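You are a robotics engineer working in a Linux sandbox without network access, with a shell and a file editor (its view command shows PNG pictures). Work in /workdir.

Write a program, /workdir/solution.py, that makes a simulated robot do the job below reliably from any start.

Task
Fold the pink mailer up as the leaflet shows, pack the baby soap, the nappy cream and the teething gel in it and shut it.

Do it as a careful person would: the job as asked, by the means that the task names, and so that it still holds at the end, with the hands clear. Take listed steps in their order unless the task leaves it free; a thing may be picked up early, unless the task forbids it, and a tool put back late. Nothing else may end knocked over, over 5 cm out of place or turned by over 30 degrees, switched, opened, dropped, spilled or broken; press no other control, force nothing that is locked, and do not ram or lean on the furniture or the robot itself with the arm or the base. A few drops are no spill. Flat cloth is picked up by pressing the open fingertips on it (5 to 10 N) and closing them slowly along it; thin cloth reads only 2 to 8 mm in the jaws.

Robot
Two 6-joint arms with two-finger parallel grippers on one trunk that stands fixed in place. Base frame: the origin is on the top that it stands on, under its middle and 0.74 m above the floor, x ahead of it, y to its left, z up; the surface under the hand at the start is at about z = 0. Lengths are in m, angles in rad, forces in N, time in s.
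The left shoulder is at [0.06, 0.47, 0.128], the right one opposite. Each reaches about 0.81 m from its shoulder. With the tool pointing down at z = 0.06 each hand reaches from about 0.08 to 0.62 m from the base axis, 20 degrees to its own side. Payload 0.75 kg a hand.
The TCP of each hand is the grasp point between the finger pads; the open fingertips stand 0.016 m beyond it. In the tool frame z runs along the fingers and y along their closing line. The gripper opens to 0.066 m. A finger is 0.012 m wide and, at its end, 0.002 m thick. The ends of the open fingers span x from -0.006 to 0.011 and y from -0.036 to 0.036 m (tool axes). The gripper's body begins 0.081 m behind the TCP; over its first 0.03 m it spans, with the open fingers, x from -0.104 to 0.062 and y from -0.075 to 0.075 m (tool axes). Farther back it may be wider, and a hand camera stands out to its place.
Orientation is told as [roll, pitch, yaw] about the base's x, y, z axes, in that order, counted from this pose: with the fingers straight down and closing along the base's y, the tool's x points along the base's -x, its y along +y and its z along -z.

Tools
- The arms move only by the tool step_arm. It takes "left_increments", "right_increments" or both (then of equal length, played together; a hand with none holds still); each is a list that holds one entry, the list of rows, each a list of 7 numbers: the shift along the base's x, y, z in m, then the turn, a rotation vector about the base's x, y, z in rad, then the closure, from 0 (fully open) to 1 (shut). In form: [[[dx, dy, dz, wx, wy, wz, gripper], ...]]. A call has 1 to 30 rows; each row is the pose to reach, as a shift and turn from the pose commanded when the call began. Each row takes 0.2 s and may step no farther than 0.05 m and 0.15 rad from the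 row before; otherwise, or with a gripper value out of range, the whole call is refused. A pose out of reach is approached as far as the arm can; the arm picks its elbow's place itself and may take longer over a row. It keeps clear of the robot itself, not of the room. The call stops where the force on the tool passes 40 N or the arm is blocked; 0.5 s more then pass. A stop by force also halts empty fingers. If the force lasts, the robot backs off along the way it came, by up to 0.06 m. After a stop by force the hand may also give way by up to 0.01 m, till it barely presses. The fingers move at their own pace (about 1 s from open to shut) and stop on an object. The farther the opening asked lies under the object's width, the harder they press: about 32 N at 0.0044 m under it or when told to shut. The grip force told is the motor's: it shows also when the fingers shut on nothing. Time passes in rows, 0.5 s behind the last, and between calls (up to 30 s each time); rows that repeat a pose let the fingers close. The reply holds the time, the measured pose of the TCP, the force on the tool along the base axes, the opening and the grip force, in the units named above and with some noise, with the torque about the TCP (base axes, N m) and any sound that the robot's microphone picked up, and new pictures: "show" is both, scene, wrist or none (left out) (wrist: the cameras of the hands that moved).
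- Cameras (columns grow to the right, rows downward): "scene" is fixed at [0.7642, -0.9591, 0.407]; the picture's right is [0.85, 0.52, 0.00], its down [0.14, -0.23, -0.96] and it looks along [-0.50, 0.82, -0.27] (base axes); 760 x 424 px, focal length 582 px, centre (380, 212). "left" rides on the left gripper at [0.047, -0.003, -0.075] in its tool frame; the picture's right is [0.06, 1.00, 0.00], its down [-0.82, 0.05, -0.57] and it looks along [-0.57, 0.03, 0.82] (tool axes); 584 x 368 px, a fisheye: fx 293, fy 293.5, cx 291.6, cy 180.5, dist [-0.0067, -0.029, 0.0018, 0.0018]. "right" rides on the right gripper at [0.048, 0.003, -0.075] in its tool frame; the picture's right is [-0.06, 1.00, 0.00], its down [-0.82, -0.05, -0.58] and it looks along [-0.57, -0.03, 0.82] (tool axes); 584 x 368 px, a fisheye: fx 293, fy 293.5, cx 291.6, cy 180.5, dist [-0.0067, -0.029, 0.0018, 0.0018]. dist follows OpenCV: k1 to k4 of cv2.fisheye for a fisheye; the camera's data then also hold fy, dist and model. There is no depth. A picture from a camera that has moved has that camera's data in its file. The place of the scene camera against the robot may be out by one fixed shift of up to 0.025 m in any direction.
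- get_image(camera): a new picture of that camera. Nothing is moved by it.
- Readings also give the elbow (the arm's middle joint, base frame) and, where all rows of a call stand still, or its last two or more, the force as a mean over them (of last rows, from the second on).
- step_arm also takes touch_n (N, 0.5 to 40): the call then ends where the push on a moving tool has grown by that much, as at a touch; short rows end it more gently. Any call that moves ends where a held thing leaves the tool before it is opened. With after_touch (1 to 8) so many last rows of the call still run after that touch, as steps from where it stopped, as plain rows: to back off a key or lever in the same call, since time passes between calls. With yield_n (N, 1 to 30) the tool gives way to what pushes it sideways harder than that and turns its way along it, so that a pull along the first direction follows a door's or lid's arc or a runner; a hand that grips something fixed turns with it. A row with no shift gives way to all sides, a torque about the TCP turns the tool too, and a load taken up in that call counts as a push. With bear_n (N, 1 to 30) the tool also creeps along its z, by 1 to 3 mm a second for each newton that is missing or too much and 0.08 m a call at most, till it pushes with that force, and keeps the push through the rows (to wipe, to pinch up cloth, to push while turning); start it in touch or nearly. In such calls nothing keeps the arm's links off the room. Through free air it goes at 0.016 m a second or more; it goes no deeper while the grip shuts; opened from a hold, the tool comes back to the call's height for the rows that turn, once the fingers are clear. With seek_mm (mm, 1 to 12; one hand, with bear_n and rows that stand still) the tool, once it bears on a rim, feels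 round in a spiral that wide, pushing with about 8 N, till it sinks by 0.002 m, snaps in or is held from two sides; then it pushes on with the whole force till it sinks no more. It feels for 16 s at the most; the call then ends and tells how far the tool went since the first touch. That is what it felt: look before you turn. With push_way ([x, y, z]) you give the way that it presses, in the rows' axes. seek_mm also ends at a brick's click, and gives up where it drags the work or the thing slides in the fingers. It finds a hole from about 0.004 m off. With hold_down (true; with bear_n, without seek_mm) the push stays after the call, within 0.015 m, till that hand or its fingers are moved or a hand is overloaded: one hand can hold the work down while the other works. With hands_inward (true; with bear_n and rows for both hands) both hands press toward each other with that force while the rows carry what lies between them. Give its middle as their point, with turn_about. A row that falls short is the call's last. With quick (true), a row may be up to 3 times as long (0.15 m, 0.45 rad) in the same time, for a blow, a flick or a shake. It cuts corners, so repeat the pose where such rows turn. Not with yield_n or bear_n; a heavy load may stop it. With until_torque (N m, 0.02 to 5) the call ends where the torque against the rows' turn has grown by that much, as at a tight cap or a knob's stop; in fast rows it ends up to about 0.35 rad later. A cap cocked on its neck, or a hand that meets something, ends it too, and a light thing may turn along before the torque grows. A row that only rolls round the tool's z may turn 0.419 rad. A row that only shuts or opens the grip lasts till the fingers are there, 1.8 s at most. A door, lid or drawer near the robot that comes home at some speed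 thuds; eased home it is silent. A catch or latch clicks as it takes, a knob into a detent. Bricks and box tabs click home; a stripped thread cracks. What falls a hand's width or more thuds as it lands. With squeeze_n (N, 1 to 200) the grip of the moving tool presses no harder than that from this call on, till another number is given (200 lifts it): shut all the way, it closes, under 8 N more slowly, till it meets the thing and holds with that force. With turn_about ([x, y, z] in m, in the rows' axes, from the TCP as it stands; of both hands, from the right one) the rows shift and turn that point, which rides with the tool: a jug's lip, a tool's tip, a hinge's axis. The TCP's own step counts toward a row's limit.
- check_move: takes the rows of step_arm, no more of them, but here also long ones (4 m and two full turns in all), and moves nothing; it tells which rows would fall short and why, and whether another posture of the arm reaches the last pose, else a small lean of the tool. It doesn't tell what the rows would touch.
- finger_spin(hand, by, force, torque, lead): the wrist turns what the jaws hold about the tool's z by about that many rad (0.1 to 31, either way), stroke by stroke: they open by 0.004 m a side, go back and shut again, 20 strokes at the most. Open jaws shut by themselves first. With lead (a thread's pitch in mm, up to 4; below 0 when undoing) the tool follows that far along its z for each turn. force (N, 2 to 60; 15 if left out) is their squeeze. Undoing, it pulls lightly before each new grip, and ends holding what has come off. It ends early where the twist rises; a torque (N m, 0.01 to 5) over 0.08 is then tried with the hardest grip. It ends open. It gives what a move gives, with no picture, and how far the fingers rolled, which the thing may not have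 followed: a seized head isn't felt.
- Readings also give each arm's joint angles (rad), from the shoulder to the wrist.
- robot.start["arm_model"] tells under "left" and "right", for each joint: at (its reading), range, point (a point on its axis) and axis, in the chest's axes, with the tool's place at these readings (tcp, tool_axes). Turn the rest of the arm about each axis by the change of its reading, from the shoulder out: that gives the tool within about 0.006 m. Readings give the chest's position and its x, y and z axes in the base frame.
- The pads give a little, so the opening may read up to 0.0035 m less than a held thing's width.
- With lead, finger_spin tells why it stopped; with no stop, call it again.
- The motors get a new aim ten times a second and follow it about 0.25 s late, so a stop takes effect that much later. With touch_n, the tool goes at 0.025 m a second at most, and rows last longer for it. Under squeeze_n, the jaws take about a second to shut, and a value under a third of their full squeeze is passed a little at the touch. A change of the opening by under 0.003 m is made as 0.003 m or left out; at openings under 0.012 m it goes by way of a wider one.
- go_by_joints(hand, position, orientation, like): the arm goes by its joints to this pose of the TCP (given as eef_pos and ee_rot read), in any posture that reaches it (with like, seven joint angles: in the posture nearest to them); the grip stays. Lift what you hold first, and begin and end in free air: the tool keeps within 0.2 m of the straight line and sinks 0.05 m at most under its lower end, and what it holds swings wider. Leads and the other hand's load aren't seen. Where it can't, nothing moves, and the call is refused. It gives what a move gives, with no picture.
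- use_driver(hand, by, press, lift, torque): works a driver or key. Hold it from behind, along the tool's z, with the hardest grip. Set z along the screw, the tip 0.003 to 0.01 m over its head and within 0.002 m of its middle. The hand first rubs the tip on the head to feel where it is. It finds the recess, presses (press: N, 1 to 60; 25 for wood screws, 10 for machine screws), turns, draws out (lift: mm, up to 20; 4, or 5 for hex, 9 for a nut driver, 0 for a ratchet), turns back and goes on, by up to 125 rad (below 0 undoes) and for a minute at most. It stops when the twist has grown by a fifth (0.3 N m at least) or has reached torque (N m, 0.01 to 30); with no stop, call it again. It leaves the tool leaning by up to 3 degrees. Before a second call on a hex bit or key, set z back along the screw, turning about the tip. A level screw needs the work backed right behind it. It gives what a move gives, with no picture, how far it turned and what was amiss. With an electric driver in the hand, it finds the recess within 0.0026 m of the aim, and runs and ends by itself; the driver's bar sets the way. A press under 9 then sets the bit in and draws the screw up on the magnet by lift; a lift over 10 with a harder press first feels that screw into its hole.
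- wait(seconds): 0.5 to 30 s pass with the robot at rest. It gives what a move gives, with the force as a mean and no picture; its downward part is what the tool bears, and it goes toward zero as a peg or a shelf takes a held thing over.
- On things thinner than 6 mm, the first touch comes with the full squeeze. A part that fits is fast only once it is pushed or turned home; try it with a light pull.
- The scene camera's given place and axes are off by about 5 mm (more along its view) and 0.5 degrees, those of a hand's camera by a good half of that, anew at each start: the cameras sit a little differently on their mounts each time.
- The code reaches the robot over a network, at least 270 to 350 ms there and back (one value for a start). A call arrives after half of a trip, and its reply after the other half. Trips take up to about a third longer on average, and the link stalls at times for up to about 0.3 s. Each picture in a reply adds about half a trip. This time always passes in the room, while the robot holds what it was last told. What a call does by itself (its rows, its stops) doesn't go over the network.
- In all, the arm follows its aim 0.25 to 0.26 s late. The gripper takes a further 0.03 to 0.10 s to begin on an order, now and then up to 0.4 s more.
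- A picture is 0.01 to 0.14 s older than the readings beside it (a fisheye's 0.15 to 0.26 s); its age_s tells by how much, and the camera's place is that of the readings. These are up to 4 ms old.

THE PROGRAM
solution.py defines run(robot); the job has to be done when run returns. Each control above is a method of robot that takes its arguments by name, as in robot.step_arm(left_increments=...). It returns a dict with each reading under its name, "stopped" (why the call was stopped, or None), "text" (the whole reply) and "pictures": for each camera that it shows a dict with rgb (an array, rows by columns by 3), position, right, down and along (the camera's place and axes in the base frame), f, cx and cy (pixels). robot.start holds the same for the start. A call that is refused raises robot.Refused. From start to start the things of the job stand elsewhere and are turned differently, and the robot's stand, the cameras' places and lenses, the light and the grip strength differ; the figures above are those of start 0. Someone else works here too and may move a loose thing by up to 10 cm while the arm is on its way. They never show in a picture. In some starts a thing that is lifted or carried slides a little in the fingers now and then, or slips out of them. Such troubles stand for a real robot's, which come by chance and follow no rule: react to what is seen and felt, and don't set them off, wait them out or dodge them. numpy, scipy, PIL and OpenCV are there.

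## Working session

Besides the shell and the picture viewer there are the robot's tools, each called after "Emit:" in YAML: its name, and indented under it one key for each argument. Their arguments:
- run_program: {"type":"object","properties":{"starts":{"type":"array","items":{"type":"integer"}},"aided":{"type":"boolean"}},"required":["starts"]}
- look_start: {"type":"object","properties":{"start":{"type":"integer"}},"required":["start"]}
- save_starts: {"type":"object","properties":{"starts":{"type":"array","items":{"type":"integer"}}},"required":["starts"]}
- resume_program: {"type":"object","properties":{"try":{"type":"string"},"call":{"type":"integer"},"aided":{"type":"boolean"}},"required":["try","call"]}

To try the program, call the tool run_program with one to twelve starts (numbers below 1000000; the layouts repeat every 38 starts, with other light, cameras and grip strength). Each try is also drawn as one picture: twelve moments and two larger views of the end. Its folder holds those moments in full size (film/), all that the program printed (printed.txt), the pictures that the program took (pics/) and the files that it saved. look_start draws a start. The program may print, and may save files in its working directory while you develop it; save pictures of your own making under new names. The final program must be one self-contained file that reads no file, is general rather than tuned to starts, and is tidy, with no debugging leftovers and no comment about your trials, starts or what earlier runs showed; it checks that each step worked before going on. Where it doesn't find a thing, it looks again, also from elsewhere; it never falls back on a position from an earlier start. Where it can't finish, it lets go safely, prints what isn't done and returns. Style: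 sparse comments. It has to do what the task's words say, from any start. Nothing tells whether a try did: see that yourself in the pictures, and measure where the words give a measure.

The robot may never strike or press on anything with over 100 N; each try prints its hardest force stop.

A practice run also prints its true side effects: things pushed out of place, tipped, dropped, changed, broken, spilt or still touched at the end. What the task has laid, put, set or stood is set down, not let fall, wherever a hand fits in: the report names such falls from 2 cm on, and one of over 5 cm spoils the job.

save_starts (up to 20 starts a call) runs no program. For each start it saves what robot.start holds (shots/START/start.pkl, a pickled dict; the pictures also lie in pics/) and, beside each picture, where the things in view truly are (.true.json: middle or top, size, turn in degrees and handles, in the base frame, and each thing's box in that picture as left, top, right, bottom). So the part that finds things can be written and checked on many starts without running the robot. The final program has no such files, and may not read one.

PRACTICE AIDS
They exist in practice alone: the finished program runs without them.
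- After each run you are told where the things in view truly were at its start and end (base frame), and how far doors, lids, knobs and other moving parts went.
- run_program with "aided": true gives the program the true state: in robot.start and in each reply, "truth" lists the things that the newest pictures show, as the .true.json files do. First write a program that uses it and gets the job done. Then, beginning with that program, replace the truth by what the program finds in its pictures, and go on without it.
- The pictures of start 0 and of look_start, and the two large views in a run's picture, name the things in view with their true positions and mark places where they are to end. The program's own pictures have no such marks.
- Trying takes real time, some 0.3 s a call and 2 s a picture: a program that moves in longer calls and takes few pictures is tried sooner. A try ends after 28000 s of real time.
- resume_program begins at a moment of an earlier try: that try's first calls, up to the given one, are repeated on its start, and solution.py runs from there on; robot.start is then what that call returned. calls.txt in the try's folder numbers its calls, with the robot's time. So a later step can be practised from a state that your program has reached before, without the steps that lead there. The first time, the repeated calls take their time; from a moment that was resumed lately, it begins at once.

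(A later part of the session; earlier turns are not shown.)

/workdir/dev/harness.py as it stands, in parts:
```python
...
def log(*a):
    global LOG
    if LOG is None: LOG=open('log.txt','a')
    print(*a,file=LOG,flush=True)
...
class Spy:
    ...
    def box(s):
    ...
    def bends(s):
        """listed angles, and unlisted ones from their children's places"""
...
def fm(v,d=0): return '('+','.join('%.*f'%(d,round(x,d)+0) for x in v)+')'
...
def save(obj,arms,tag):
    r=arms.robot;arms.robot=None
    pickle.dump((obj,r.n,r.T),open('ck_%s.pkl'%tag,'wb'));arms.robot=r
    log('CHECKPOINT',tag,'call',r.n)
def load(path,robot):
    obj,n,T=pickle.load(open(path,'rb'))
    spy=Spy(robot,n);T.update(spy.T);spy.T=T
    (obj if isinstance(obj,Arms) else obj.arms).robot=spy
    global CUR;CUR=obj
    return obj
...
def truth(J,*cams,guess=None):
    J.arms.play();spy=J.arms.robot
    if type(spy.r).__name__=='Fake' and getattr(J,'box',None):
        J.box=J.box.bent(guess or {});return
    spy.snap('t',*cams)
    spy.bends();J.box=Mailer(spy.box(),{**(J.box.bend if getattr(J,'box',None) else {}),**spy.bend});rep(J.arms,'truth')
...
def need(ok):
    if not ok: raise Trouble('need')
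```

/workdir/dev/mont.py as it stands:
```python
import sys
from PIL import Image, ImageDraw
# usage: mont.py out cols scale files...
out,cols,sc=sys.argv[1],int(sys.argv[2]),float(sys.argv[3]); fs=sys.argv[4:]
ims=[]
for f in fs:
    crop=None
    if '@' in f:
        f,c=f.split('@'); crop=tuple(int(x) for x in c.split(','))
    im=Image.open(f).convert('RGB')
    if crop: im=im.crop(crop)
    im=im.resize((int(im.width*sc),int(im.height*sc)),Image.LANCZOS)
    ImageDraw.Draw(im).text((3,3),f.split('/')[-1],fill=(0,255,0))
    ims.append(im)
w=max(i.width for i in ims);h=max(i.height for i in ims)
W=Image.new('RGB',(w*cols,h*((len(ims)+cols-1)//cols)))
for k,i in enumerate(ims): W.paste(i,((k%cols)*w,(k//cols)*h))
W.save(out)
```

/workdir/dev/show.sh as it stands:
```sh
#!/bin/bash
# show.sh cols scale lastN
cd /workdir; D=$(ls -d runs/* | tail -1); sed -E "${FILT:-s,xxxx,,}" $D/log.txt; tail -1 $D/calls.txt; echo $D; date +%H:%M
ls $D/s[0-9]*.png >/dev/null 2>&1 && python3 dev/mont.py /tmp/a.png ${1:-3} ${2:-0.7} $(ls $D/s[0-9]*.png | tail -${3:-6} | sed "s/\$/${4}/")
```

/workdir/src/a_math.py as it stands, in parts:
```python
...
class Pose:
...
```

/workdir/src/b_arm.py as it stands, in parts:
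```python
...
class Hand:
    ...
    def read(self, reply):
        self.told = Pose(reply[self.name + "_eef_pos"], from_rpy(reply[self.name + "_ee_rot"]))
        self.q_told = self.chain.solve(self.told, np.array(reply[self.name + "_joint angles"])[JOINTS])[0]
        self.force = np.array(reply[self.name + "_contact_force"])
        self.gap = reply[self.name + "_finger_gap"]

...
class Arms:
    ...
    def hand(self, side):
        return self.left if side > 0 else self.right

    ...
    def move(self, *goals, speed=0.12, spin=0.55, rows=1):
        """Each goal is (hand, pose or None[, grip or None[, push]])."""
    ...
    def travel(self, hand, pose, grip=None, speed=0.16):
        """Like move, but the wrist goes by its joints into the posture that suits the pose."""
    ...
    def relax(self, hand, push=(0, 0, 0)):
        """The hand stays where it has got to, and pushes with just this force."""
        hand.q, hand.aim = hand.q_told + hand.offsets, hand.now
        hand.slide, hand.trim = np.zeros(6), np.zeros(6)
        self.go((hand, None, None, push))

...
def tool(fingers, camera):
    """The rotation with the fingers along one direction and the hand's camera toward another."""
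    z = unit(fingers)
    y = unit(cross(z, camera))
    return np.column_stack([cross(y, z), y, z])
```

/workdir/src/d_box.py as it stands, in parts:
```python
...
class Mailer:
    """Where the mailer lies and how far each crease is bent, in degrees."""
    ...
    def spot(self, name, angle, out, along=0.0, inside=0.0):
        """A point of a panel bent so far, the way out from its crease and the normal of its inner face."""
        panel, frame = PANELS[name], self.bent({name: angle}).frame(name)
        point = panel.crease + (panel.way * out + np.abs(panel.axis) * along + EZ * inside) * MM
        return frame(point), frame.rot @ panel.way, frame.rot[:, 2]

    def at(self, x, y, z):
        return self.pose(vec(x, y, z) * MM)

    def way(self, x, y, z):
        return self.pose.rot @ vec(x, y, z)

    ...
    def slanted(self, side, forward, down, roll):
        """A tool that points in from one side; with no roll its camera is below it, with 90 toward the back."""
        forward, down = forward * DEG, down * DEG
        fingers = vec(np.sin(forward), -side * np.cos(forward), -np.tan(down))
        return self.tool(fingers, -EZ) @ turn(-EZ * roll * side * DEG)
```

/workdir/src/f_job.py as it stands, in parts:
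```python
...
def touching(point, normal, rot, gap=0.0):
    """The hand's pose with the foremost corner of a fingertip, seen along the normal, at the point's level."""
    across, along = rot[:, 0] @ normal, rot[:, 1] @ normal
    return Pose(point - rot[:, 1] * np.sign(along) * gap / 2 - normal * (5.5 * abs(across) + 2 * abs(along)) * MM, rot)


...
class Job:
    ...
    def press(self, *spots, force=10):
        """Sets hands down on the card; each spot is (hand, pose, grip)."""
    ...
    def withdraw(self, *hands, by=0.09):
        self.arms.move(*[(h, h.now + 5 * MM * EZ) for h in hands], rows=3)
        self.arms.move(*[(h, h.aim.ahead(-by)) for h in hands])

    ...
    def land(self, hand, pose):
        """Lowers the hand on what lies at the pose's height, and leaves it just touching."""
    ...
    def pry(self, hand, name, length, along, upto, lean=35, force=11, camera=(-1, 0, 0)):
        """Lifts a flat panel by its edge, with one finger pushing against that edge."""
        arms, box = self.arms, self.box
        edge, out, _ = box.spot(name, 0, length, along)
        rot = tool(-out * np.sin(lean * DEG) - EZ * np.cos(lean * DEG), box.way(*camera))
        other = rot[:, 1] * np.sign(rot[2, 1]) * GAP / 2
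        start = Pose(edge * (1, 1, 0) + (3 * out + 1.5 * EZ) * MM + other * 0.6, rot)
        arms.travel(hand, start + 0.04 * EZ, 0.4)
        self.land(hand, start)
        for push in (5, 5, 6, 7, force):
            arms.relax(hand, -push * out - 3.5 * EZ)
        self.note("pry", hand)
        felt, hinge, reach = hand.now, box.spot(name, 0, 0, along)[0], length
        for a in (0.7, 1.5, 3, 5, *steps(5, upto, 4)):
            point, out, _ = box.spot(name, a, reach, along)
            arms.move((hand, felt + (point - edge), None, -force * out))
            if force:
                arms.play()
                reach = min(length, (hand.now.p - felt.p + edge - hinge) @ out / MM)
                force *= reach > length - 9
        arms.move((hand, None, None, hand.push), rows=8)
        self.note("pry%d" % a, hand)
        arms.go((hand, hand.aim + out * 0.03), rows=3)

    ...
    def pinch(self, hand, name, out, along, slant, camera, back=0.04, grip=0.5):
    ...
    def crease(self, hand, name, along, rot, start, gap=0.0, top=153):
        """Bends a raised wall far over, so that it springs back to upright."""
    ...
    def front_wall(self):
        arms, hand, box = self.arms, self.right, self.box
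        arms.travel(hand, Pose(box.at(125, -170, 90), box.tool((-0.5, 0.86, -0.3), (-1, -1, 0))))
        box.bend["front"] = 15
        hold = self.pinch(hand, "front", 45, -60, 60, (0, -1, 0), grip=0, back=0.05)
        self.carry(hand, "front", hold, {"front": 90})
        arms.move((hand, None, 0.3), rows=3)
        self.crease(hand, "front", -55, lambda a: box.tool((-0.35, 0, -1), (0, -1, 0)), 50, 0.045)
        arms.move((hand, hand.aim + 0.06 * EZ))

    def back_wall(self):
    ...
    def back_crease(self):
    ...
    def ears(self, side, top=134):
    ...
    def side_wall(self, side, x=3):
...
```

Emit:
resume_program:
  try: "018_start19"
  call: 29
  aided: true

```text
start 19: the program ran to its end; ended at 407 s after 196 calls; force stops 0; side effects: gift box is still touched; picture: runs/034_start19/film.png
truly, at the start (base frame, m): pink mailer middle [0.192, -0.014, 0.002], turned 110.0 degrees; baby soap middle [0.185, 0.296, 0.014], turned 98.0 degrees; pink mailer inside top [0.189, -0.015, 0.003], turned 110.0 degrees; nappy cream middle [0.104, 0.284, 0.014], turned 98.0 degrees; teething gel middle [0.025, 0.273, 0.013], turned 98.0 degrees; pink mailer front wall middle [0.274, 0.016, 0.002], turned to 0.0 degrees (shut 90.0, open 0.0); pink mailer left front ear middle [0.314, -0.097, 0.002], turned to -0.0 degrees (shut 90.0, open 0.0); pink mailer right front ear middle [0.232, 0.128, 0.002], turned to -0.0 degrees (shut 90.0, open 0.0); pink mailer left outer wall middle [0.237, -0.135, 0.002], turned to -0.0 degrees (shut 90.0, open 0.0); pink mailer left wall top middle [0.248, -0.167, 0.002], turned to 0.0 degrees (shut 90.0, open 0.0); pink mailer right outer wall middle [0.148, 0.107, 0.002], turned to -0.0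 degrees (shut 90.0, open 0.0); pink mailer back wall middle [0.111, -0.044, 0.002], turned to -0.0 degrees (shut 90.0, open 0.0); pink mailer left inner wall middle [0.26, -0.198, 0.002], turned to 0.0 degrees (shut 90.0, open 0.0); pink mailer right wall top middle [0.137, 0.139, 0.002], turned to 0.0 degrees (shut 90.0, open 0.0); pink mailer left back ear middle [0.153, -0.156, 0.002], turned to 0.0 degrees (shut 90.0, open 0.0); pink mailer right back ear middle [0.071, 0.069, 0.002], turned to 0.0 degrees (shut 90.0, open 0.0)
truly, at the end (base frame, m): pink mailer middle [0.305, -0.09, 0.002], turned 103.0 degrees; baby soap middle [0.185, 0.296, 0.014], turned 98.0 degrees; pink mailer inside top [0.301, -0.091, 0.003], turned 103.0 degrees; nappy cream middle [0.104, 0.284, 0.014], turned 98.0 degrees; teething gel middle [0.025, 0.273, 0.013], turned 98.0 degrees; pink mailer right front ear middle [0.32, 0.024, 0.034], turned to 59.5 degrees (shut 90.0, open 0.0); pink mailer right back ear middle [0.248, 0.003, 0.032], turned to 70.7 degrees (shut 90.0, open 0.0); pink mailer right outer wall middle [0.276, 0.036, 0.002], turned to 0.0 degrees (shut 90.0, open 0.0); pink mailer front wall middle [0.364, -0.077, 0.031], turned to 80.7 degrees (shut 90.0, open 0.0); pink mailer left lid wing middle [0.267, -0.211, 0.118], turned to -2.3 degrees (shut 90.0, open 0.0); pink mailer left front ear middle [0.363, -0.18, 0.034], turned to 76.4 degrees (shut 90.0, open 0.0); pink mailer back wall middle [0.248, -0.103, 0.032], turned to 86.9 degrees (shut 90.0, open 0.0); pink mailer right wall top middle [0.268, 0.069, 0.002], turned to -0.3 degrees (shut 90.0, open 0.0); pink mailer left back ear middle [0.294, -0.198, 0.032], turned to 71.6 degrees (shut 90.0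, open 0.0); pink mailer left wall top middle [0.341, -0.249, 0.002], turned to 1.0 degrees (shut 90.0, open 0.0); pink mailer left outer wall middle [0.333, -0.216, 0.002], turned to 0.1 degrees (shut 90.0, open 0.0)
truly, parts that move: pink mailer front wall turns from 90 (shut) to 0 (open) degrees: 0 at the start, 0 to 150.4 on the way, 80.7 at the end; pink mailer left front ear turns from 90 (shut) to 0 (open) degrees: -0 at the start, -36.4 to 138.8 on the way, 76.4 at the end; pink mailer right front ear turns from 90 (shut) to 0 (open) degrees: -0 at the start, -15 to 130 on the way, 59.5 at the end; pink mailer left outer wall turns from 90 (shut) to 0 (open) degrees: -0 at the start, -0 to 1.1 on the way, 0.1 at the end; pink mailer left wall top turns from 90 (shut) to 0 (open) degrees: 0 at the start, -0.2 to 1.4 on the way, 1 at the end; pink mailer right outer wall turns from 90 (shut) to 0 (open) degrees: -0 at the start, -0.1 to 1 on the way, 0 at the end; pink mailer back wall turns from 90 (shut) to 0 (open) degrees: -0 at the start, -0 to 154.9 on the way, 86.9 at the end; pink mailer left inner wall turns from 90 (shut) to 0 (open) degrees: 0 at the start, 0 to 1.4 on the way, 1.1 at the end
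```

```bash
cd /workdir && bash dev/show.sh 3 0.9 6 @60,60,560,400
```

```text
[30] truth box(302,-93,2) y13.0 
[44] press l@(-149,18,3) e(0.0,0.0,-0.1) F(0,-3,13) g47.7 | box(301,-92,2) y12.7 
[45] truth box(301,-92,2) y12.7 
[47] pinch r@(100,-60,14) e(-0.3,0.6,0.8) F(0,0,0) g2.6 | box(301,-92,3) y13.1 t2 F=10
[49] 135 r@(4,-58,46) e(3.3,-3.5,-0.3) F(7,2,1) g44.5 | box(301,-93,5) y12.3 t4 B=4 F=133
[58] top r@(-3,-58,32) e(-0.4,0.2,-0.7) F(10,2,18) g44.2 | box(300,-95,2) y11.8 F=150 fe-=-32
[61] truth box(300,-95,2) y11.8 F=88 fe-=-15
CHECKPOINT front call 61
[78] pry r@(-181,-122,14) e(-0.8,0.3,0.0) F(-1,-9,0) g39.5 | box(300,-94,2) y11.9 
[103] pry85 r@(-180,-76,65) e(1.5,-0.4,0.4) F(-4,-4,15) g39.8 | box(300,-93,2) y11.8 w-=81
[105] truth box(300,-93,2) y11.7 F=88 w-=44
[122] press l@(-5,189,5) e(-0.1,0.1,-0.1) F(1,-2,9) g65.9 | box(299,-92,2) y11.8 F=86 fe+=-15 w-=44
[123] truth box(299,-92,2) y11.7 F=88 fe+=-15 w-=44
[128] pinch r@(-188,-105,30) e(-1.0,1.1,1.1) F(0,-2,0) g1.9 | box(299,-92,2) y11.8 F=86 fe+=-15 w-=55
[130] top r@(18,-119,109) e(2.8,-1.9,3.3) F(-1,-4,-2) g1.8 | box(305,-91,2) y13.2 B=132 F=87 fe+=-15 fe-=-15 lid=4 w-=-30
[132] truth box(304,-91,2) y12.9 B=69 F=86 fe+=-15
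CHECKPOINT back call 132
[135] 135 r@(-23,-39,39) e(-1.1,0.5,-0.8) F(-5,-5,3) g0.0 | box(305,-91,2) y12.9 B=135 F=88 fe+=-15
[148] top r@(-14,-41,25) e(0.8,-0.1,-1.3) F(-5,3,15) g0.0 | box(305,-91,2) y12.9 B=154 be+=-49 be-=-49 F=82 fe+=-15 lid=-3
[152] truth box(305,-91,2) y12.9 B=92 be+=-25 be-=-25 F=80 fe+=-15
CHECKPOINT walls call 152
[154] back ear- r@(-21,-70,22) e(1.4,-1.3,0.4) F(4,-1,-1) g0.0 | box(305,-91,2) y12.9 B=90 be+=-24 be-=130 F=81 fe+=-15 fe-=-15
[156] front ear- r@(30,-70,29) e(1.8,-0.7,0.5) F(-4,-1,1) g0.0 | box(304,-91,2) y12.8 B=88 be+=-24 be-=72 F=79 fe+=-15 fe-=139
[158] truth box(304,-91,2) y12.9 B=89 be+=-24 be-=72 F=80 fe+=-15 fe-=76
[171] press r@(-11,-189,6) e(0.0,0.0,0.0) F(2,1,10) g65.9 | box(304,-91,2) y12.9 B=89 be+=-24 be-=72 F=80 fe+=-15 fe-=76
[173] back ear+ l@(-22,69,23) e(2.2,0.2,-0.3) F(0,3,1) g0.0 | box(304,-91,2) y12.6 B=90 be+=128 be-=72 F=79 fe+=-15 fe-=76
[177] front ear+ l@(25,71,28) e(-0.7,0.2,-0.2) F(-2,4,0) g0.0 | box(304,-91,2) y12.7 B=87 be+=71 be-=72 F=80 fe+=130 fe-=76
[179] truth box(304,-91,2) y12.7 B=88 be-=72 F=82 fe+=73 fe-=76
[197] press l@(12,58,2) e(0.0,0.0,0.0) F(2,-3,13) g0.0 | box(304,-92,2) y12.7 B=87 be+=71 F=81 fe+=60
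[198] truth box(304,-92,2) y12.7 B=87 be+=71 F=81 fe+=60
CHECKPOINT ears call 198
[216] pry r@(5,-210,13) e(0.1,0.4,0.0) F(0,-10,1) g40.0 | box(304,-91,2) y12.6 B=87 be+=71 be-=72 F=81 fe+=60 fe-=76
[222] pry85 r@(7,-147,62) e(2.5,1.1,1.4) F(0,0,-1) g39.0 | box(305,-90,2) y12.7 B=87 be+=71 be-=72 F=81 fe+=60 fe-=76
[224] truth box(305,-90,2) y12.7 B=87 be+=71 be-=72 F=81 fe+=60 fe-=76
TROUBLE need
[225] truth box(305,-90,2) y12.7 B=87 be+=71 be-=72 F=81 fe+=60 fe-=76
225 406.7 s get_image
runs/034_start19
10:30
```

```bash
cd /workdir && python3 - <<'E'
s=open('src/f_job.py').read()
s=s.replace('''        for push in (5, 5, 6, 7, force):
            arms.relax(hand, -push * out - 3.5 * EZ)
''','''        for push, down in ((6, 3), (9, 3), (force, 2)):
            for _ in range(8):
                before = hand.now.p
                arms.relax(hand, -push * out - down * EZ)
                print(push, ((hand.now.p - other * 0.6 - edge * (1, 1, 0)) @ box.pose.rot / MM).round(1), (hand.force @ box.pose.rot).round())
                if (before - hand.now.p) @ out < 0.2 * MM:
                    break
''')
s=s.replace('''        arms.move((hand, None, 0.3), rows=3)
        self.crease(hand, "front", -55, lambda a: box.tool((-0.35, 0, -1), (0, -1, 0)), 50, 0.045)''','''        arms.move((hand, hand.aim + box.way(-0.02, 0, 0), 0.3), rows=6)
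        self.crease(hand, "front", -55, lambda a: box.tool((-0.4, 0, -1), (0, -1, 0)), 70, 0.045)''').replace('self.pinch(hand, "front", 45,','self.pinch(hand, "front", 48,')
open('src/f_job.py','w').write(s)
E
cat > solution.py <<'E'
import sys; sys.path[:0]=['/workdir/src','/workdir/dev']
from harness import *
@guarded
def run(robot):
    J=load('/workdir/runs/018_start19/ck_lidhold.pkl',robot);A=J.arms;spy=A.robot;L,R=A.hands
    truth(J);b=J.box
    A.travel(R,Pose(b.at(-100,-170,110),b.tool((0,0.4,-0.9),(-1,0,0))))
    J.pry(R,'wing-',51.4,8,85);truth(J,guess={'wing-':45});b=J.box;need(b.bend['wing-']>35)
    J.withdraw(L)
    J.press((L,touching(b.at(0,190,3),-EZ,b.tool((0,-0.5,-1),(0,1,0))),0),force=18)
    truth(J);J.back_wall();truth(J,guess={'back':70})
    J.back_crease();truth(J,guess={'back':90,'back ear+':-20,'back ear-':-20});save(J,A,'back')
    J.front_wall();truth(J,guess={'front':90,'front ear+':-20,'front ear-':-20});b=J.box;save(J,A,'walls');need(b.bend['front']>83)
    A.travel(R,Pose(b.at(20,-220,110),b.slanted(-1,0,45,25)))
    J.ears(-1);truth(J);b=J.box
    J.press((R,touching(b.at(-10,-190,3),-EZ,b.tool((0,0.4,-1),(0,-1,0))),0),force=12)
    J.withdraw(L)
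    J.ears(1);truth(J);b=J.box;need(b.bend['back ear+']>60)
    J.withdraw(R)
    J.press((L,touching(b.at(8,42,3),-EZ,b.tool((-0.15,-0.36,-1),(-1,0,0))),1),force=14)
    truth(J);save(J,A,'ears')
    J.pry(R,'top-',64.7,5,85);truth(J,guess={'inner-':39});need(J.box.bend['inner-']+J.box.bend['top-']>25)
    save(J,A,'pried')
    J.side_wall(-1);truth(J)
    save(J,A,'side')
E
python3 dev/dry.py 2>&1 | grep -v '^ \|^[0-9]' | grep -v 'finger/front ear.=.;$'
```

```text
[55] 135 r@(-16,-4 <- r bulk/tuck=2;
[100] back ear+ l@ <- fast/singular left 0.33 0.0 (1.17,0.24,2.27,-0.07,-0.26,0.51);
[104] front ear+ l <- l finger/front ear+=0; fast/singular left 0.13 0.0 (0.71,0.16,1.99,0.82,0.58,-1.08);
[131] roll r@(5,-8 <- hands 15;
[132] roll r@(2,-9 <- r finger/front ear-=0; hands 14;
[134] squeeze r@(2 <- r finger/front ear-=0; hands 17;
resume 018_start19 29 last: CHECKPOINT side call 137
```

Emit:
resume_program:
  try: "018_start19"
  call: 29
  aided: true

```text
start 19: the program ran to its end; ended at 231 s after 104 calls; force stops 0; side effects: gift box right inner is still touched; picture: runs/035_start19/film.png
truly, at the start (base frame, m): pink mailer middle [0.192, -0.014, 0.002], turned 110.0 degrees; baby soap middle [0.185, 0.296, 0.014], turned 98.0 degrees; pink mailer inside top [0.189, -0.015, 0.003], turned 110.0 degrees; nappy cream middle [0.104, 0.284, 0.014], turned 98.0 degrees; teething gel middle [0.025, 0.273, 0.013], turned 98.0 degrees; pink mailer front wall middle [0.274, 0.016, 0.002], turned to 0.0 degrees (shut 90.0, open 0.0); pink mailer left front ear middle [0.314, -0.097, 0.002], turned to -0.0 degrees (shut 90.0, open 0.0); pink mailer right front ear middle [0.232, 0.128, 0.002], turned to -0.0 degrees (shut 90.0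, open 0.0); pink mailer left outer wall middle [0.237, -0.135, 0.002], turned to -0.0 degrees (shut 90.0, open 0.0); pink mailer left wall top middle [0.248, -0.167, 0.002], turned to 0.0 degrees (shut 90.0, open 0.0); pink mailer right outer wall middle [0.148, 0.107, 0.002], turned to -0.0 degrees (shut 90.0, open 0.0); pink mailer back wall middle [0.111, -0.044, 0.002], turned to -0.0 degrees (shut 90.0, open 0.0); pink mailer left inner wall middle [0.26, -0.198, 0.002], turned to 0.0 degrees (shut 90.0, open 0.0); pink mailer right wall top middle [0.137, 0.139, 0.002], turned to 0.0 degrees (shut 90.0, open 0.0); pink mailer left back ear middle [0.153, -0.156, 0.002], turned to 0.0 degrees (shut 90.0, open 0.0); pink mailer right back ear middle [0.071, 0.069, 0.002], turned to 0.0 degrees (shut 90.0, open 0.0)
truly, at the end (base frame, m): pink mailer middle [0.26, -0.106, 0.002], turned 91.0 degrees; baby soap middle [0.185, 0.296, 0.014], turned 98.0 degrees; pink mailer inside top [0.256, -0.106, 0.003], turned 91.0 degrees; nappy cream middle [0.104, 0.284, 0.014], turned 98.0 degrees; teething gel middle [0.025, 0.273, 0.013], turned 98.0 degrees; pink mailer right inner wall middle [0.257, 0.09, 0.001], turned to 0.5 degrees (shut 90.0, open 0.0); pink mailer right wall top middle [0.258, 0.057, 0.002], turned to -0.4 degrees (shut 90.0, open 0.0); pink mailer right outer wall middle [0.258, 0.023, 0.002], turned to -0.0 degrees (shut 90.0, open 0.0); pink mailer right back ear middle [0.192, 0.01, 0.031], turned to -26.3 degrees (shut 90.0, open 0.0); pink mailer right front ear middle [0.338, 0.015, 0.02], turned to 0.6 degrees (shut 90.0, open 0.0); pink mailer front wall middle [0.34, -0.105, 0.021], turned to 39.0 degrees (shut 90.0, open 0.0);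 pink mailer right lid wing middle [0.205, 0.002, 0.118], turned to 0.4 degrees (shut 90.0, open 0.0); pink mailer left front ear middle [0.341, -0.225, 0.02], turned to 0.0 degrees (shut 90.0, open 0.0); pink mailer lid middle [0.206, -0.107, 0.117], turned to 0.5 degrees (shut 90.0, open 0.0); pink mailer tuck flap middle [0.209, -0.107, 0.199], turned to 0.1 degrees (shut 90.0, open 0.0); pink mailer left lid wing middle [0.208, -0.216, 0.118], turned to -0.7 degrees (shut 90.0, open 0.0)
truly, parts that move: pink mailer front wall turns from 90 (shut) to 0 (open) degrees: 0 at the start, 0 to 74.2 on the way, 39 at the end; pink mailer left front ear turns from 90 (shut) to 0 (open) degrees: -0 at the start, -0 to 0.1 on the way, 0 at the end; pink mailer right front ear turns from 90 (shut) to 0 (open) degrees: -0 at the start, -0 to 1.2 on the way, 0.6 at the end; pink mailer left outer wall turns from 90 (shut) to 0 (open) degrees: -0 at the start, -0 to 0.5 on the way, 0.1 at the end; pink mailer left wall top turns from 90 (shut) to 0 (open) degrees: 0 at the start, 0 to 0.2 on the way, 0.2 at the end; pink mailer right outer wall turns from 90 (shut) to 0 (open) degrees: -0 at the start, -1.1 to 2.4 on the way, -0 at the end; pink mailer back wall turns from 90 (shut) to 0 (open) degrees: -0 at the start, -0.1 to 155.9 on the way, 91 at the end; pink mailer left inner wall turns from 90 (shut) to 0 (open) degrees: 0 at the start, 0 to 0.1 on the way, 0 at the end
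6 [-2.1  0.3  1.7] [ 0. -3.  2.]
6 [-2.   0.7  1.8] [ 1. -6.  2.]
6 [-1.8  0.8  1.8] [-1. -7.  4.]
9 [-1.6  1.1  2. ] [ -4. -13.   9.]
9 [-1.3  1.2  2. ] [ -2. -15.  11.]
11 [-1.   1.6  2.2] [ -3. -16.   8.]
11 [-0.9  1.7  2.1] [ -4. -17.  11.]
```

```bash
cd /workdir && bash dev/show.sh 3 0.9 6 @60,60,560,400; cat $(ls -d runs/* | tail -1)/printed.txt
```

```text
[30] truth box(302,-93,2) y13.0 
[47] pry r@(-176,-122,13) e(0.1,0.1,-0.1) F(-4,-17,11) g40.6 | box(302,-93,2) y12.6 
[72] pry85 r@(-171,-76,65) e(1.5,-0.1,0.4) F(-1,-5,15) g38.6 | box(300,-96,2) y11.6 w-=82
[74] truth box(300,-96,2) y11.6 w-=44
[90] press l@(0,190,5) e(0.0,0.0,0.0) F(1,-1,19) g65.9 | box(300,-95,2) y11.3 w-=44
[91] truth box(300,-95,2) y11.3 w-=44
[96] pinch r@(-187,-106,30) e(0.4,0.9,0.5) F(-1,-6,3) g1.8 | box(300,-95,2) y11.3 w-=56
[98] top r@(19,-117,111) e(0.7,-1.0,5.0) F(-1,-3,0) g1.8 | box(303,-95,3) y12.3 t1 B=129 F=3 lid=9 w-=-29
[100] truth box(303,-95,2) y12.3 B=68
[103] 135 r@(-20,-38,45) e(1.8,1.8,4.6) F(-2,-2,2) g0.0 | box(303,-95,2) y12.3 B=134
[117] top r@(-9,-42,26) e(0.7,-0.1,-1.7) F(-4,3,14) g0.0 | box(303,-95,2) y12.3 B=155 be+=-51 be-=-51
[121] truth box(303,-95,2) y12.3 B=92 be+=-26 be-=-26
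CHECKPOINT back call 121
[123] pinch r@(101,-59,15) e(-0.6,1.1,0.9) F(2,1,0) g2.6 | box(304,-95,4) y12.3 B=92 be+=-26 F=12
[125] 135 r@(46,-53,47) e(5.7,-5.3,-1.1) F(7,1,0) g46.2 | box(271,-104,2) y3.7 B=91 be+=-26 F=74
[129] top r@(48,-55,31) e(-6.0,-2.0,-9.1) F(3,-1,1) g46.2 | box(261,-106,2) y1.1 B=91 be+=-26 be-=-26 F=63
[132] truth box(260,-106,2) y0.9 B=91 be+=-26 F=39
CHECKPOINT walls call 132
TROUBLE need
[133] truth box(260,-106,2) y0.9 B=91 be+=-26 F=39
133 230.7 s get_image
runs/035_start19
10:36
6 [-2.1  0.3  1.7] [ 0. -3.  2.]
6 [-2.   0.7  1.8] [ 1. -6.  2.]
6 [-1.8  0.8  1.8] [-1. -7.  4.]
9 [-1.6  1.1  2. ] [ -4. -13.   9.]
9 [-1.3  1.2  2. ] [ -2. -15.  11.]
11 [-1.   1.6  2.2] [ -3. -16.   8.]
11 [-0.9  1.7  2.1] [ -4. -17.  11.]
```

```bash
cd /workdir && cat > solution.py <<'E'
import sys; sys.path[:0]=['/workdir/src','/workdir/dev']
from harness import *
@guarded
def run(robot):
    J=load('/workdir/runs/034_start19/ck_ears.pkl',robot);A=J.arms;spy=A.robot;L,R=A.hands
    truth(J)
    self=J;hand=R;name='top-';length=65
    for lean,force,along in ((35,10,5),(35,6,5),(35,10,-10),(20,10,5),(50,10,5),(58,8,5),(35,10,5)):
        arms, box = self.arms, self.box
        edge, out, _ = box.spot(name, 0, length, along)
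        rot = tool(-out * np.sin(lean * DEG) - EZ * np.cos(lean * DEG), box.way(-1,0,0))
        other = rot[:, 1] * np.sign(rot[2, 1]) * GAP / 2
        start = Pose(edge * (1, 1, 0) + (4 * out + 1.5 * EZ) * MM + other, rot)
        arms.travel(hand, start + 0.04 * EZ, 0)
        truth(J,'right')
        def line(tag):
            b=spy.bends();m=Mailer(spy.box(),b);B=m.pose.inv()
            log(tag,fm(B(hand.now.p-other)*1000,1),fm(B.rot@hand.force),'edge z %.1f'%(m.spot('inner-',m.bend['inner-'],58)[0][2]*1000),fm([m.bend[k+'-'] for k in('outer','top','inner')],1))
        self.land(hand, start);line('== %d %d %d'%(lean,force,along))
        for push, down in ((5, 3), (5, 3),(6, 3), (force, 2)):
            arms.relax(hand, -push * out - down * EZ)
        line('in')
        felt, hinge, reach = hand.now, box.spot(name, 0, 0, along)[0], length
        for a in (0.7, 1.5, 3, 5, 9):
            point, out, _ = box.spot(name, a, reach, along)
            arms.go((hand, felt + (point - edge), None, -force * out))
            reach = min(length, (hand.now.p - felt.p + edge - hinge) @ out / MM)
            line(a)
            if reach<length-5: break
        arms.go((hand, hand.now + out * 0.03), rows=3)
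E
python3 dev/dry.py 2>&1 | grep -v '^ \|^[0-9]' | tail -3
```

```text
resume 034_start19 198 last: 0.7 (-6.8,-192.3,10.7) (0,0,0) edge z 1.5 (0.0,-0.1,0.1)
```

Emit:
resume_program:
  try: "034_start19"
  call: 198
  aided: true

```text
start 19: the program ran to its end; ended at 550 s after 156 calls; force stops 0; side effects: gift box is still touched; picture: runs/036_start19/film.png
truly, at the start (base frame, m): pink mailer middle [0.192, -0.014, 0.002], turned 110.0 degrees; baby soap middle [0.185, 0.296, 0.014], turned 98.0 degrees; pink mailer inside top [0.189, -0.015, 0.003], turned 110.0 degrees; nappy cream middle [0.104, 0.284, 0.014], turned 98.0 degrees; teething gel middle [0.025, 0.273, 0.013], turned 98.0 degrees; pink mailer front wall middle [0.274, 0.016, 0.002], turned to 0.0 degrees (shut 90.0, open 0.0); pink mailer left front ear middle [0.314, -0.097, 0.002], turned to -0.0 degrees (shut 90.0, open 0.0); pink mailer right front ear middle [0.232, 0.128, 0.002], turned to -0.0 degrees (shut 90.0, open 0.0); pink mailer left outer wall middle [0.237, -0.135, 0.002], turned to -0.0 degrees (shut 90.0, open 0.0); pink mailer left wall top middle [0.248, -0.167, 0.002], turned to 0.0 degrees (shut 90.0, open 0.0); pink mailer right outer wall middle [0.148, 0.107, 0.002], turned to -0.0 degrees (shut 90.0, open 0.0); pink mailer back wall middle [0.111, -0.044, 0.002], turned to -0.0 degrees (shut 90.0, open 0.0); pink mailer left inner wall middle [0.26, -0.198, 0.002], turned to 0.0 degrees (shut 90.0, open 0.0); pink mailer right wall top middle [0.137, 0.139, 0.002], turned to 0.0 degrees (shut 90.0, open 0.0); pink mailer left back ear middle [0.153, -0.156, 0.002], turned to 0.0 degrees (shut 90.0, open 0.0); pink mailer right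 back ear middle [0.071, 0.069, 0.002], turned to 0.0 degrees (shut 90.0, open 0.0)
truly, at the end (base frame, m): pink mailer middle [0.306, -0.089, 0.002], turned 104.0 degrees; baby soap middle [0.185, 0.296, 0.014], turned 98.0 degrees; pink mailer inside top [0.302, -0.09, 0.003], turned 104.0 degrees; nappy cream middle [0.104, 0.284, 0.014], turned 98.0 degrees; teething gel middle [0.025, 0.273, 0.013], turned 98.0 degrees; pink mailer left inner wall middle [0.353, -0.279, 0.004], turned to 1.3 degrees (shut 90.0, open 0.0); pink mailer right front ear middle [0.319, 0.025, 0.034], turned to 59.6 degrees (shut 90.0, open 0.0); pink mailer left wall top middle [0.345, -0.247, 0.002], turned to 1.2 degrees (shut 90.0, open 0.0); pink mailer right back ear middle [0.248, 0.003, 0.032], turned to 70.6 degrees (shut 90.0, open 0.0); pink mailer right outer wall middle [0.275, 0.036, 0.002], turned to 0.1 degrees (shut 90.0, open 0.0); pink mailer front wall middle [0.366, -0.074, 0.031], turned to 80.6 degrees (shut 90.0, open 0.0); pink mailer left outer wall middle [0.337, -0.214, 0.002], turned to 0.7 degrees (shut 90.0, open 0.0); pink mailer back wall middle [0.25, -0.103, 0.032], turned to 86.8 degrees (shut 90.0, open 0.0); pink mailer right wall top middle [0.267, 0.069, 0.002], turned to -0.3 degrees (shut 90.0, open 0.0); pink mailer left front ear middle [0.367, -0.178, 0.034], turned to 76.2 degrees (shut 90.0, open 0.0); pink mailer left back ear middle [0.297, -0.197, 0.032], turned to 71.4 degrees (shut 90.0, open 0.0)
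truly, parts that move: pink mailer front wall turns from 90 (shut) to 0 (open) degrees: 0 at the start, 0 to 150.4 on the way, 80.6 at the end; pink mailer left front ear turns from 90 (shut) to 0 (open) degrees: -0 at the start, -36.4 to 138.8 on the way, 76.2 at the end; pink mailer right front ear turns from 90 (shut) to 0 (open) degrees: -0 at the start, -15 to 130 on the way, 59.6 at the end; pink mailer left outer wall turns from 90 (shut) to 0 (open) degrees: -0 at the start, -0 to 9.6 on the way, 0.7 at the end; pink mailer left wall top turns from 90 (shut) to 0 (open) degrees: 0 at the start, -0.2 to 12.5 on the way, 1.2 at the end; pink mailer right outer wall turns from 90 (shut) to 0 (open) degrees: -0 at the start, -0.1 to 1 on the way, 0.1 at the end; pink mailer back wall turns from 90 (shut) to 0 (open) degrees: -0 at the start, -0 to 154.9 on the way, 86.8 at the end; pink mailer left inner wall turns from 90 (shut) to 0 (open) degrees: 0 at the start, 0 to 12.3 on the way, 1.3 at the end
```

```bash
cd /workdir && bash dev/show.sh 3 0.9 6 | grep -v truth
```

```text
== 35 10 5 (3.4,-229.3,2.0) (-2,-1,4) edge z 1.5 (0.0,-0.1,0.1)
in (2.4,-226.3,2.3) (0,-8,-1) edge z 1.5 (0.0,-0.1,0.1)
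0.7 (4.1,-226.2,3.4) (0,-10,-2) edge z 2.4 (0.4,-0.1,0.1)
1.5 (3.7,-226.2,3.9) (-1,-8,-2) edge z 2.8 (0.6,-0.1,0.1)
3 (3.0,-226.2,5.9) (-1,-10,-2) edge z 5.0 (1.0,0.7,0.5)
5 (3.0,-225.9,7.5) (-2,-9,-2) edge z 6.6 (1.0,1.4,1.3)
9 (-2.4,-208.7,12.8) (0,1,-3) edge z 4.2 (0.2,1.0,1.1)
== 35 6 5 (3.8,-229.2,2.3) (-2,0,2) edge z 4.2 (0.2,1.0,1.1)
in (1.2,-214.0,3.5) (0,-3,0) edge z 17.7 (4.9,2.7,2.4)
0.7 (1.6,-213.5,4.0) (0,-6,-2) edge z 17.9 (4.9,2.8,2.5)
1.5 (0.6,-206.2,7.4) (-2,-3,-2) edge z 27.0 (7.5,4.6,4.0)
== 35 10 -10 (-10.4,-228.2,2.1) (-2,-1,2) edge z 5.7 (0.7,1.2,1.3)
in (-12.6,-206.5,4.3) (0,-2,0) edge z 25.4 (6.4,4.9,4.5)
0.7 (-12.6,-195.9,7.5) (1,-3,-1) edge z 36.3 (9.6,7.0,6.4)
== 20 10 5 (7.9,-227.9,1.4) (-2,0,2) edge z 3.7 (0.0,1.0,1.1)
in (8.2,-225.8,1.7) (-1,-8,1) edge z 3.6 (0.0,1.0,1.0)
0.7 (8.2,-225.7,1.8) (1,-10,-2) edge z 3.6 (0.0,1.0,1.0)
1.5 (8.5,-225.5,3.4) (-1,-10,-1) edge z 5.2 (0.7,1.0,1.0)
3 (8.1,-225.6,4.8) (-1,-8,-2) edge z 6.5 (1.3,1.0,1.0)
5 (8.4,-225.4,7.0) (0,-11,-2) edge z 8.8 (1.9,1.6,1.3)
9 (8.0,-225.1,11.1) (0,-9,-1) edge z 12.8 (1.9,3.5,3.2)
== 50 10 5 (4.7,-228.8,2.5) (-2,-2,4) edge z 4.2 (0.3,0.9,1.0)
in (-2.3,-198.7,5.4) (2,0,-1) edge z 23.4 (6.5,3.8,3.4)
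0.7 (-7.1,-187.9,8.1) (1,-3,-1) edge z 30.7 (6.5,7.4,7.0)
== 58 8 5 (1.3,-228.2,2.6) (-1,0,2) edge z 2.6 (0.0,0.5,0.5)
in (1.6,-226.7,2.8) (0,-7,1) edge z 2.6 (0.0,0.5,0.5)
0.7 (1.7,-226.6,3.5) (-2,-9,-1) edge z 3.2 (0.3,0.5,0.5)
1.5 (2.4,-226.9,4.5) (-2,-8,-2) edge z 4.3 (0.8,0.5,0.5)
3 (2.5,-227.1,6.3) (-2,-7,-2) edge z 6.0 (1.5,0.6,0.5)
5 (2.7,-226.7,8.3) (0,-6,-2) edge z 8.0 (1.7,1.4,1.2)
9 (1.6,-226.3,12.2) (-1,-8,-2) edge z 11.9 (1.7,3.2,3.0)
== 35 10 5 (1.9,-228.3,2.3) (-1,0,2) edge z 4.0 (0.3,0.8,0.9)
in (2.2,-208.2,4.2) (-1,-6,1) edge z 23.0 (5.0,5.2,4.8)
0.7 (1.7,-204.5,6.1) (-4,-7,1) edge z 26.6 (2.0,10.0,9.8)
1.5 (-0.1,-198.3,8.0) (-2,-6,1) edge z 31.7 (2.1,12.5,12.3)
354 549.6 s step_arm
runs/036_start19
10:49
```

```bash
cd /workdir && ls && wc -l src/* dev/* && cat src/a_math.py src/b_arm.py
```

```text
dev
pics
runs
shots
solution.py
src
start0
      0 src/__pycache__
     90 src/a_math.py
    229 src/b_arm.py
     47 src/c_cam.py
     82 src/d_box.py
    246 src/f_job.py
      0 dev/__pycache__
     18 dev/an1.py
     53 dev/an2.py
     32 dev/an3.py
     13 dev/an4.py
     28 dev/cam.py
     29 dev/dry.py
     32 dev/fake.py
    200 dev/fit1.pkl
     63 dev/flat.py
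     31 dev/geo.py
     30 dev/geom0.py
     13 dev/grip.py
    126 dev/harness.py
     45 dev/kin.py
     18 dev/mont.py
     26 dev/opt_ear.py
      2 dev/poses0.npy
     16 dev/rect1.py
      4 dev/show.sh
     11 dev/table.py
   1484 totalwc: src/__pycache__: Is a directory
wc: dev/__pycache__: Is a directory
```

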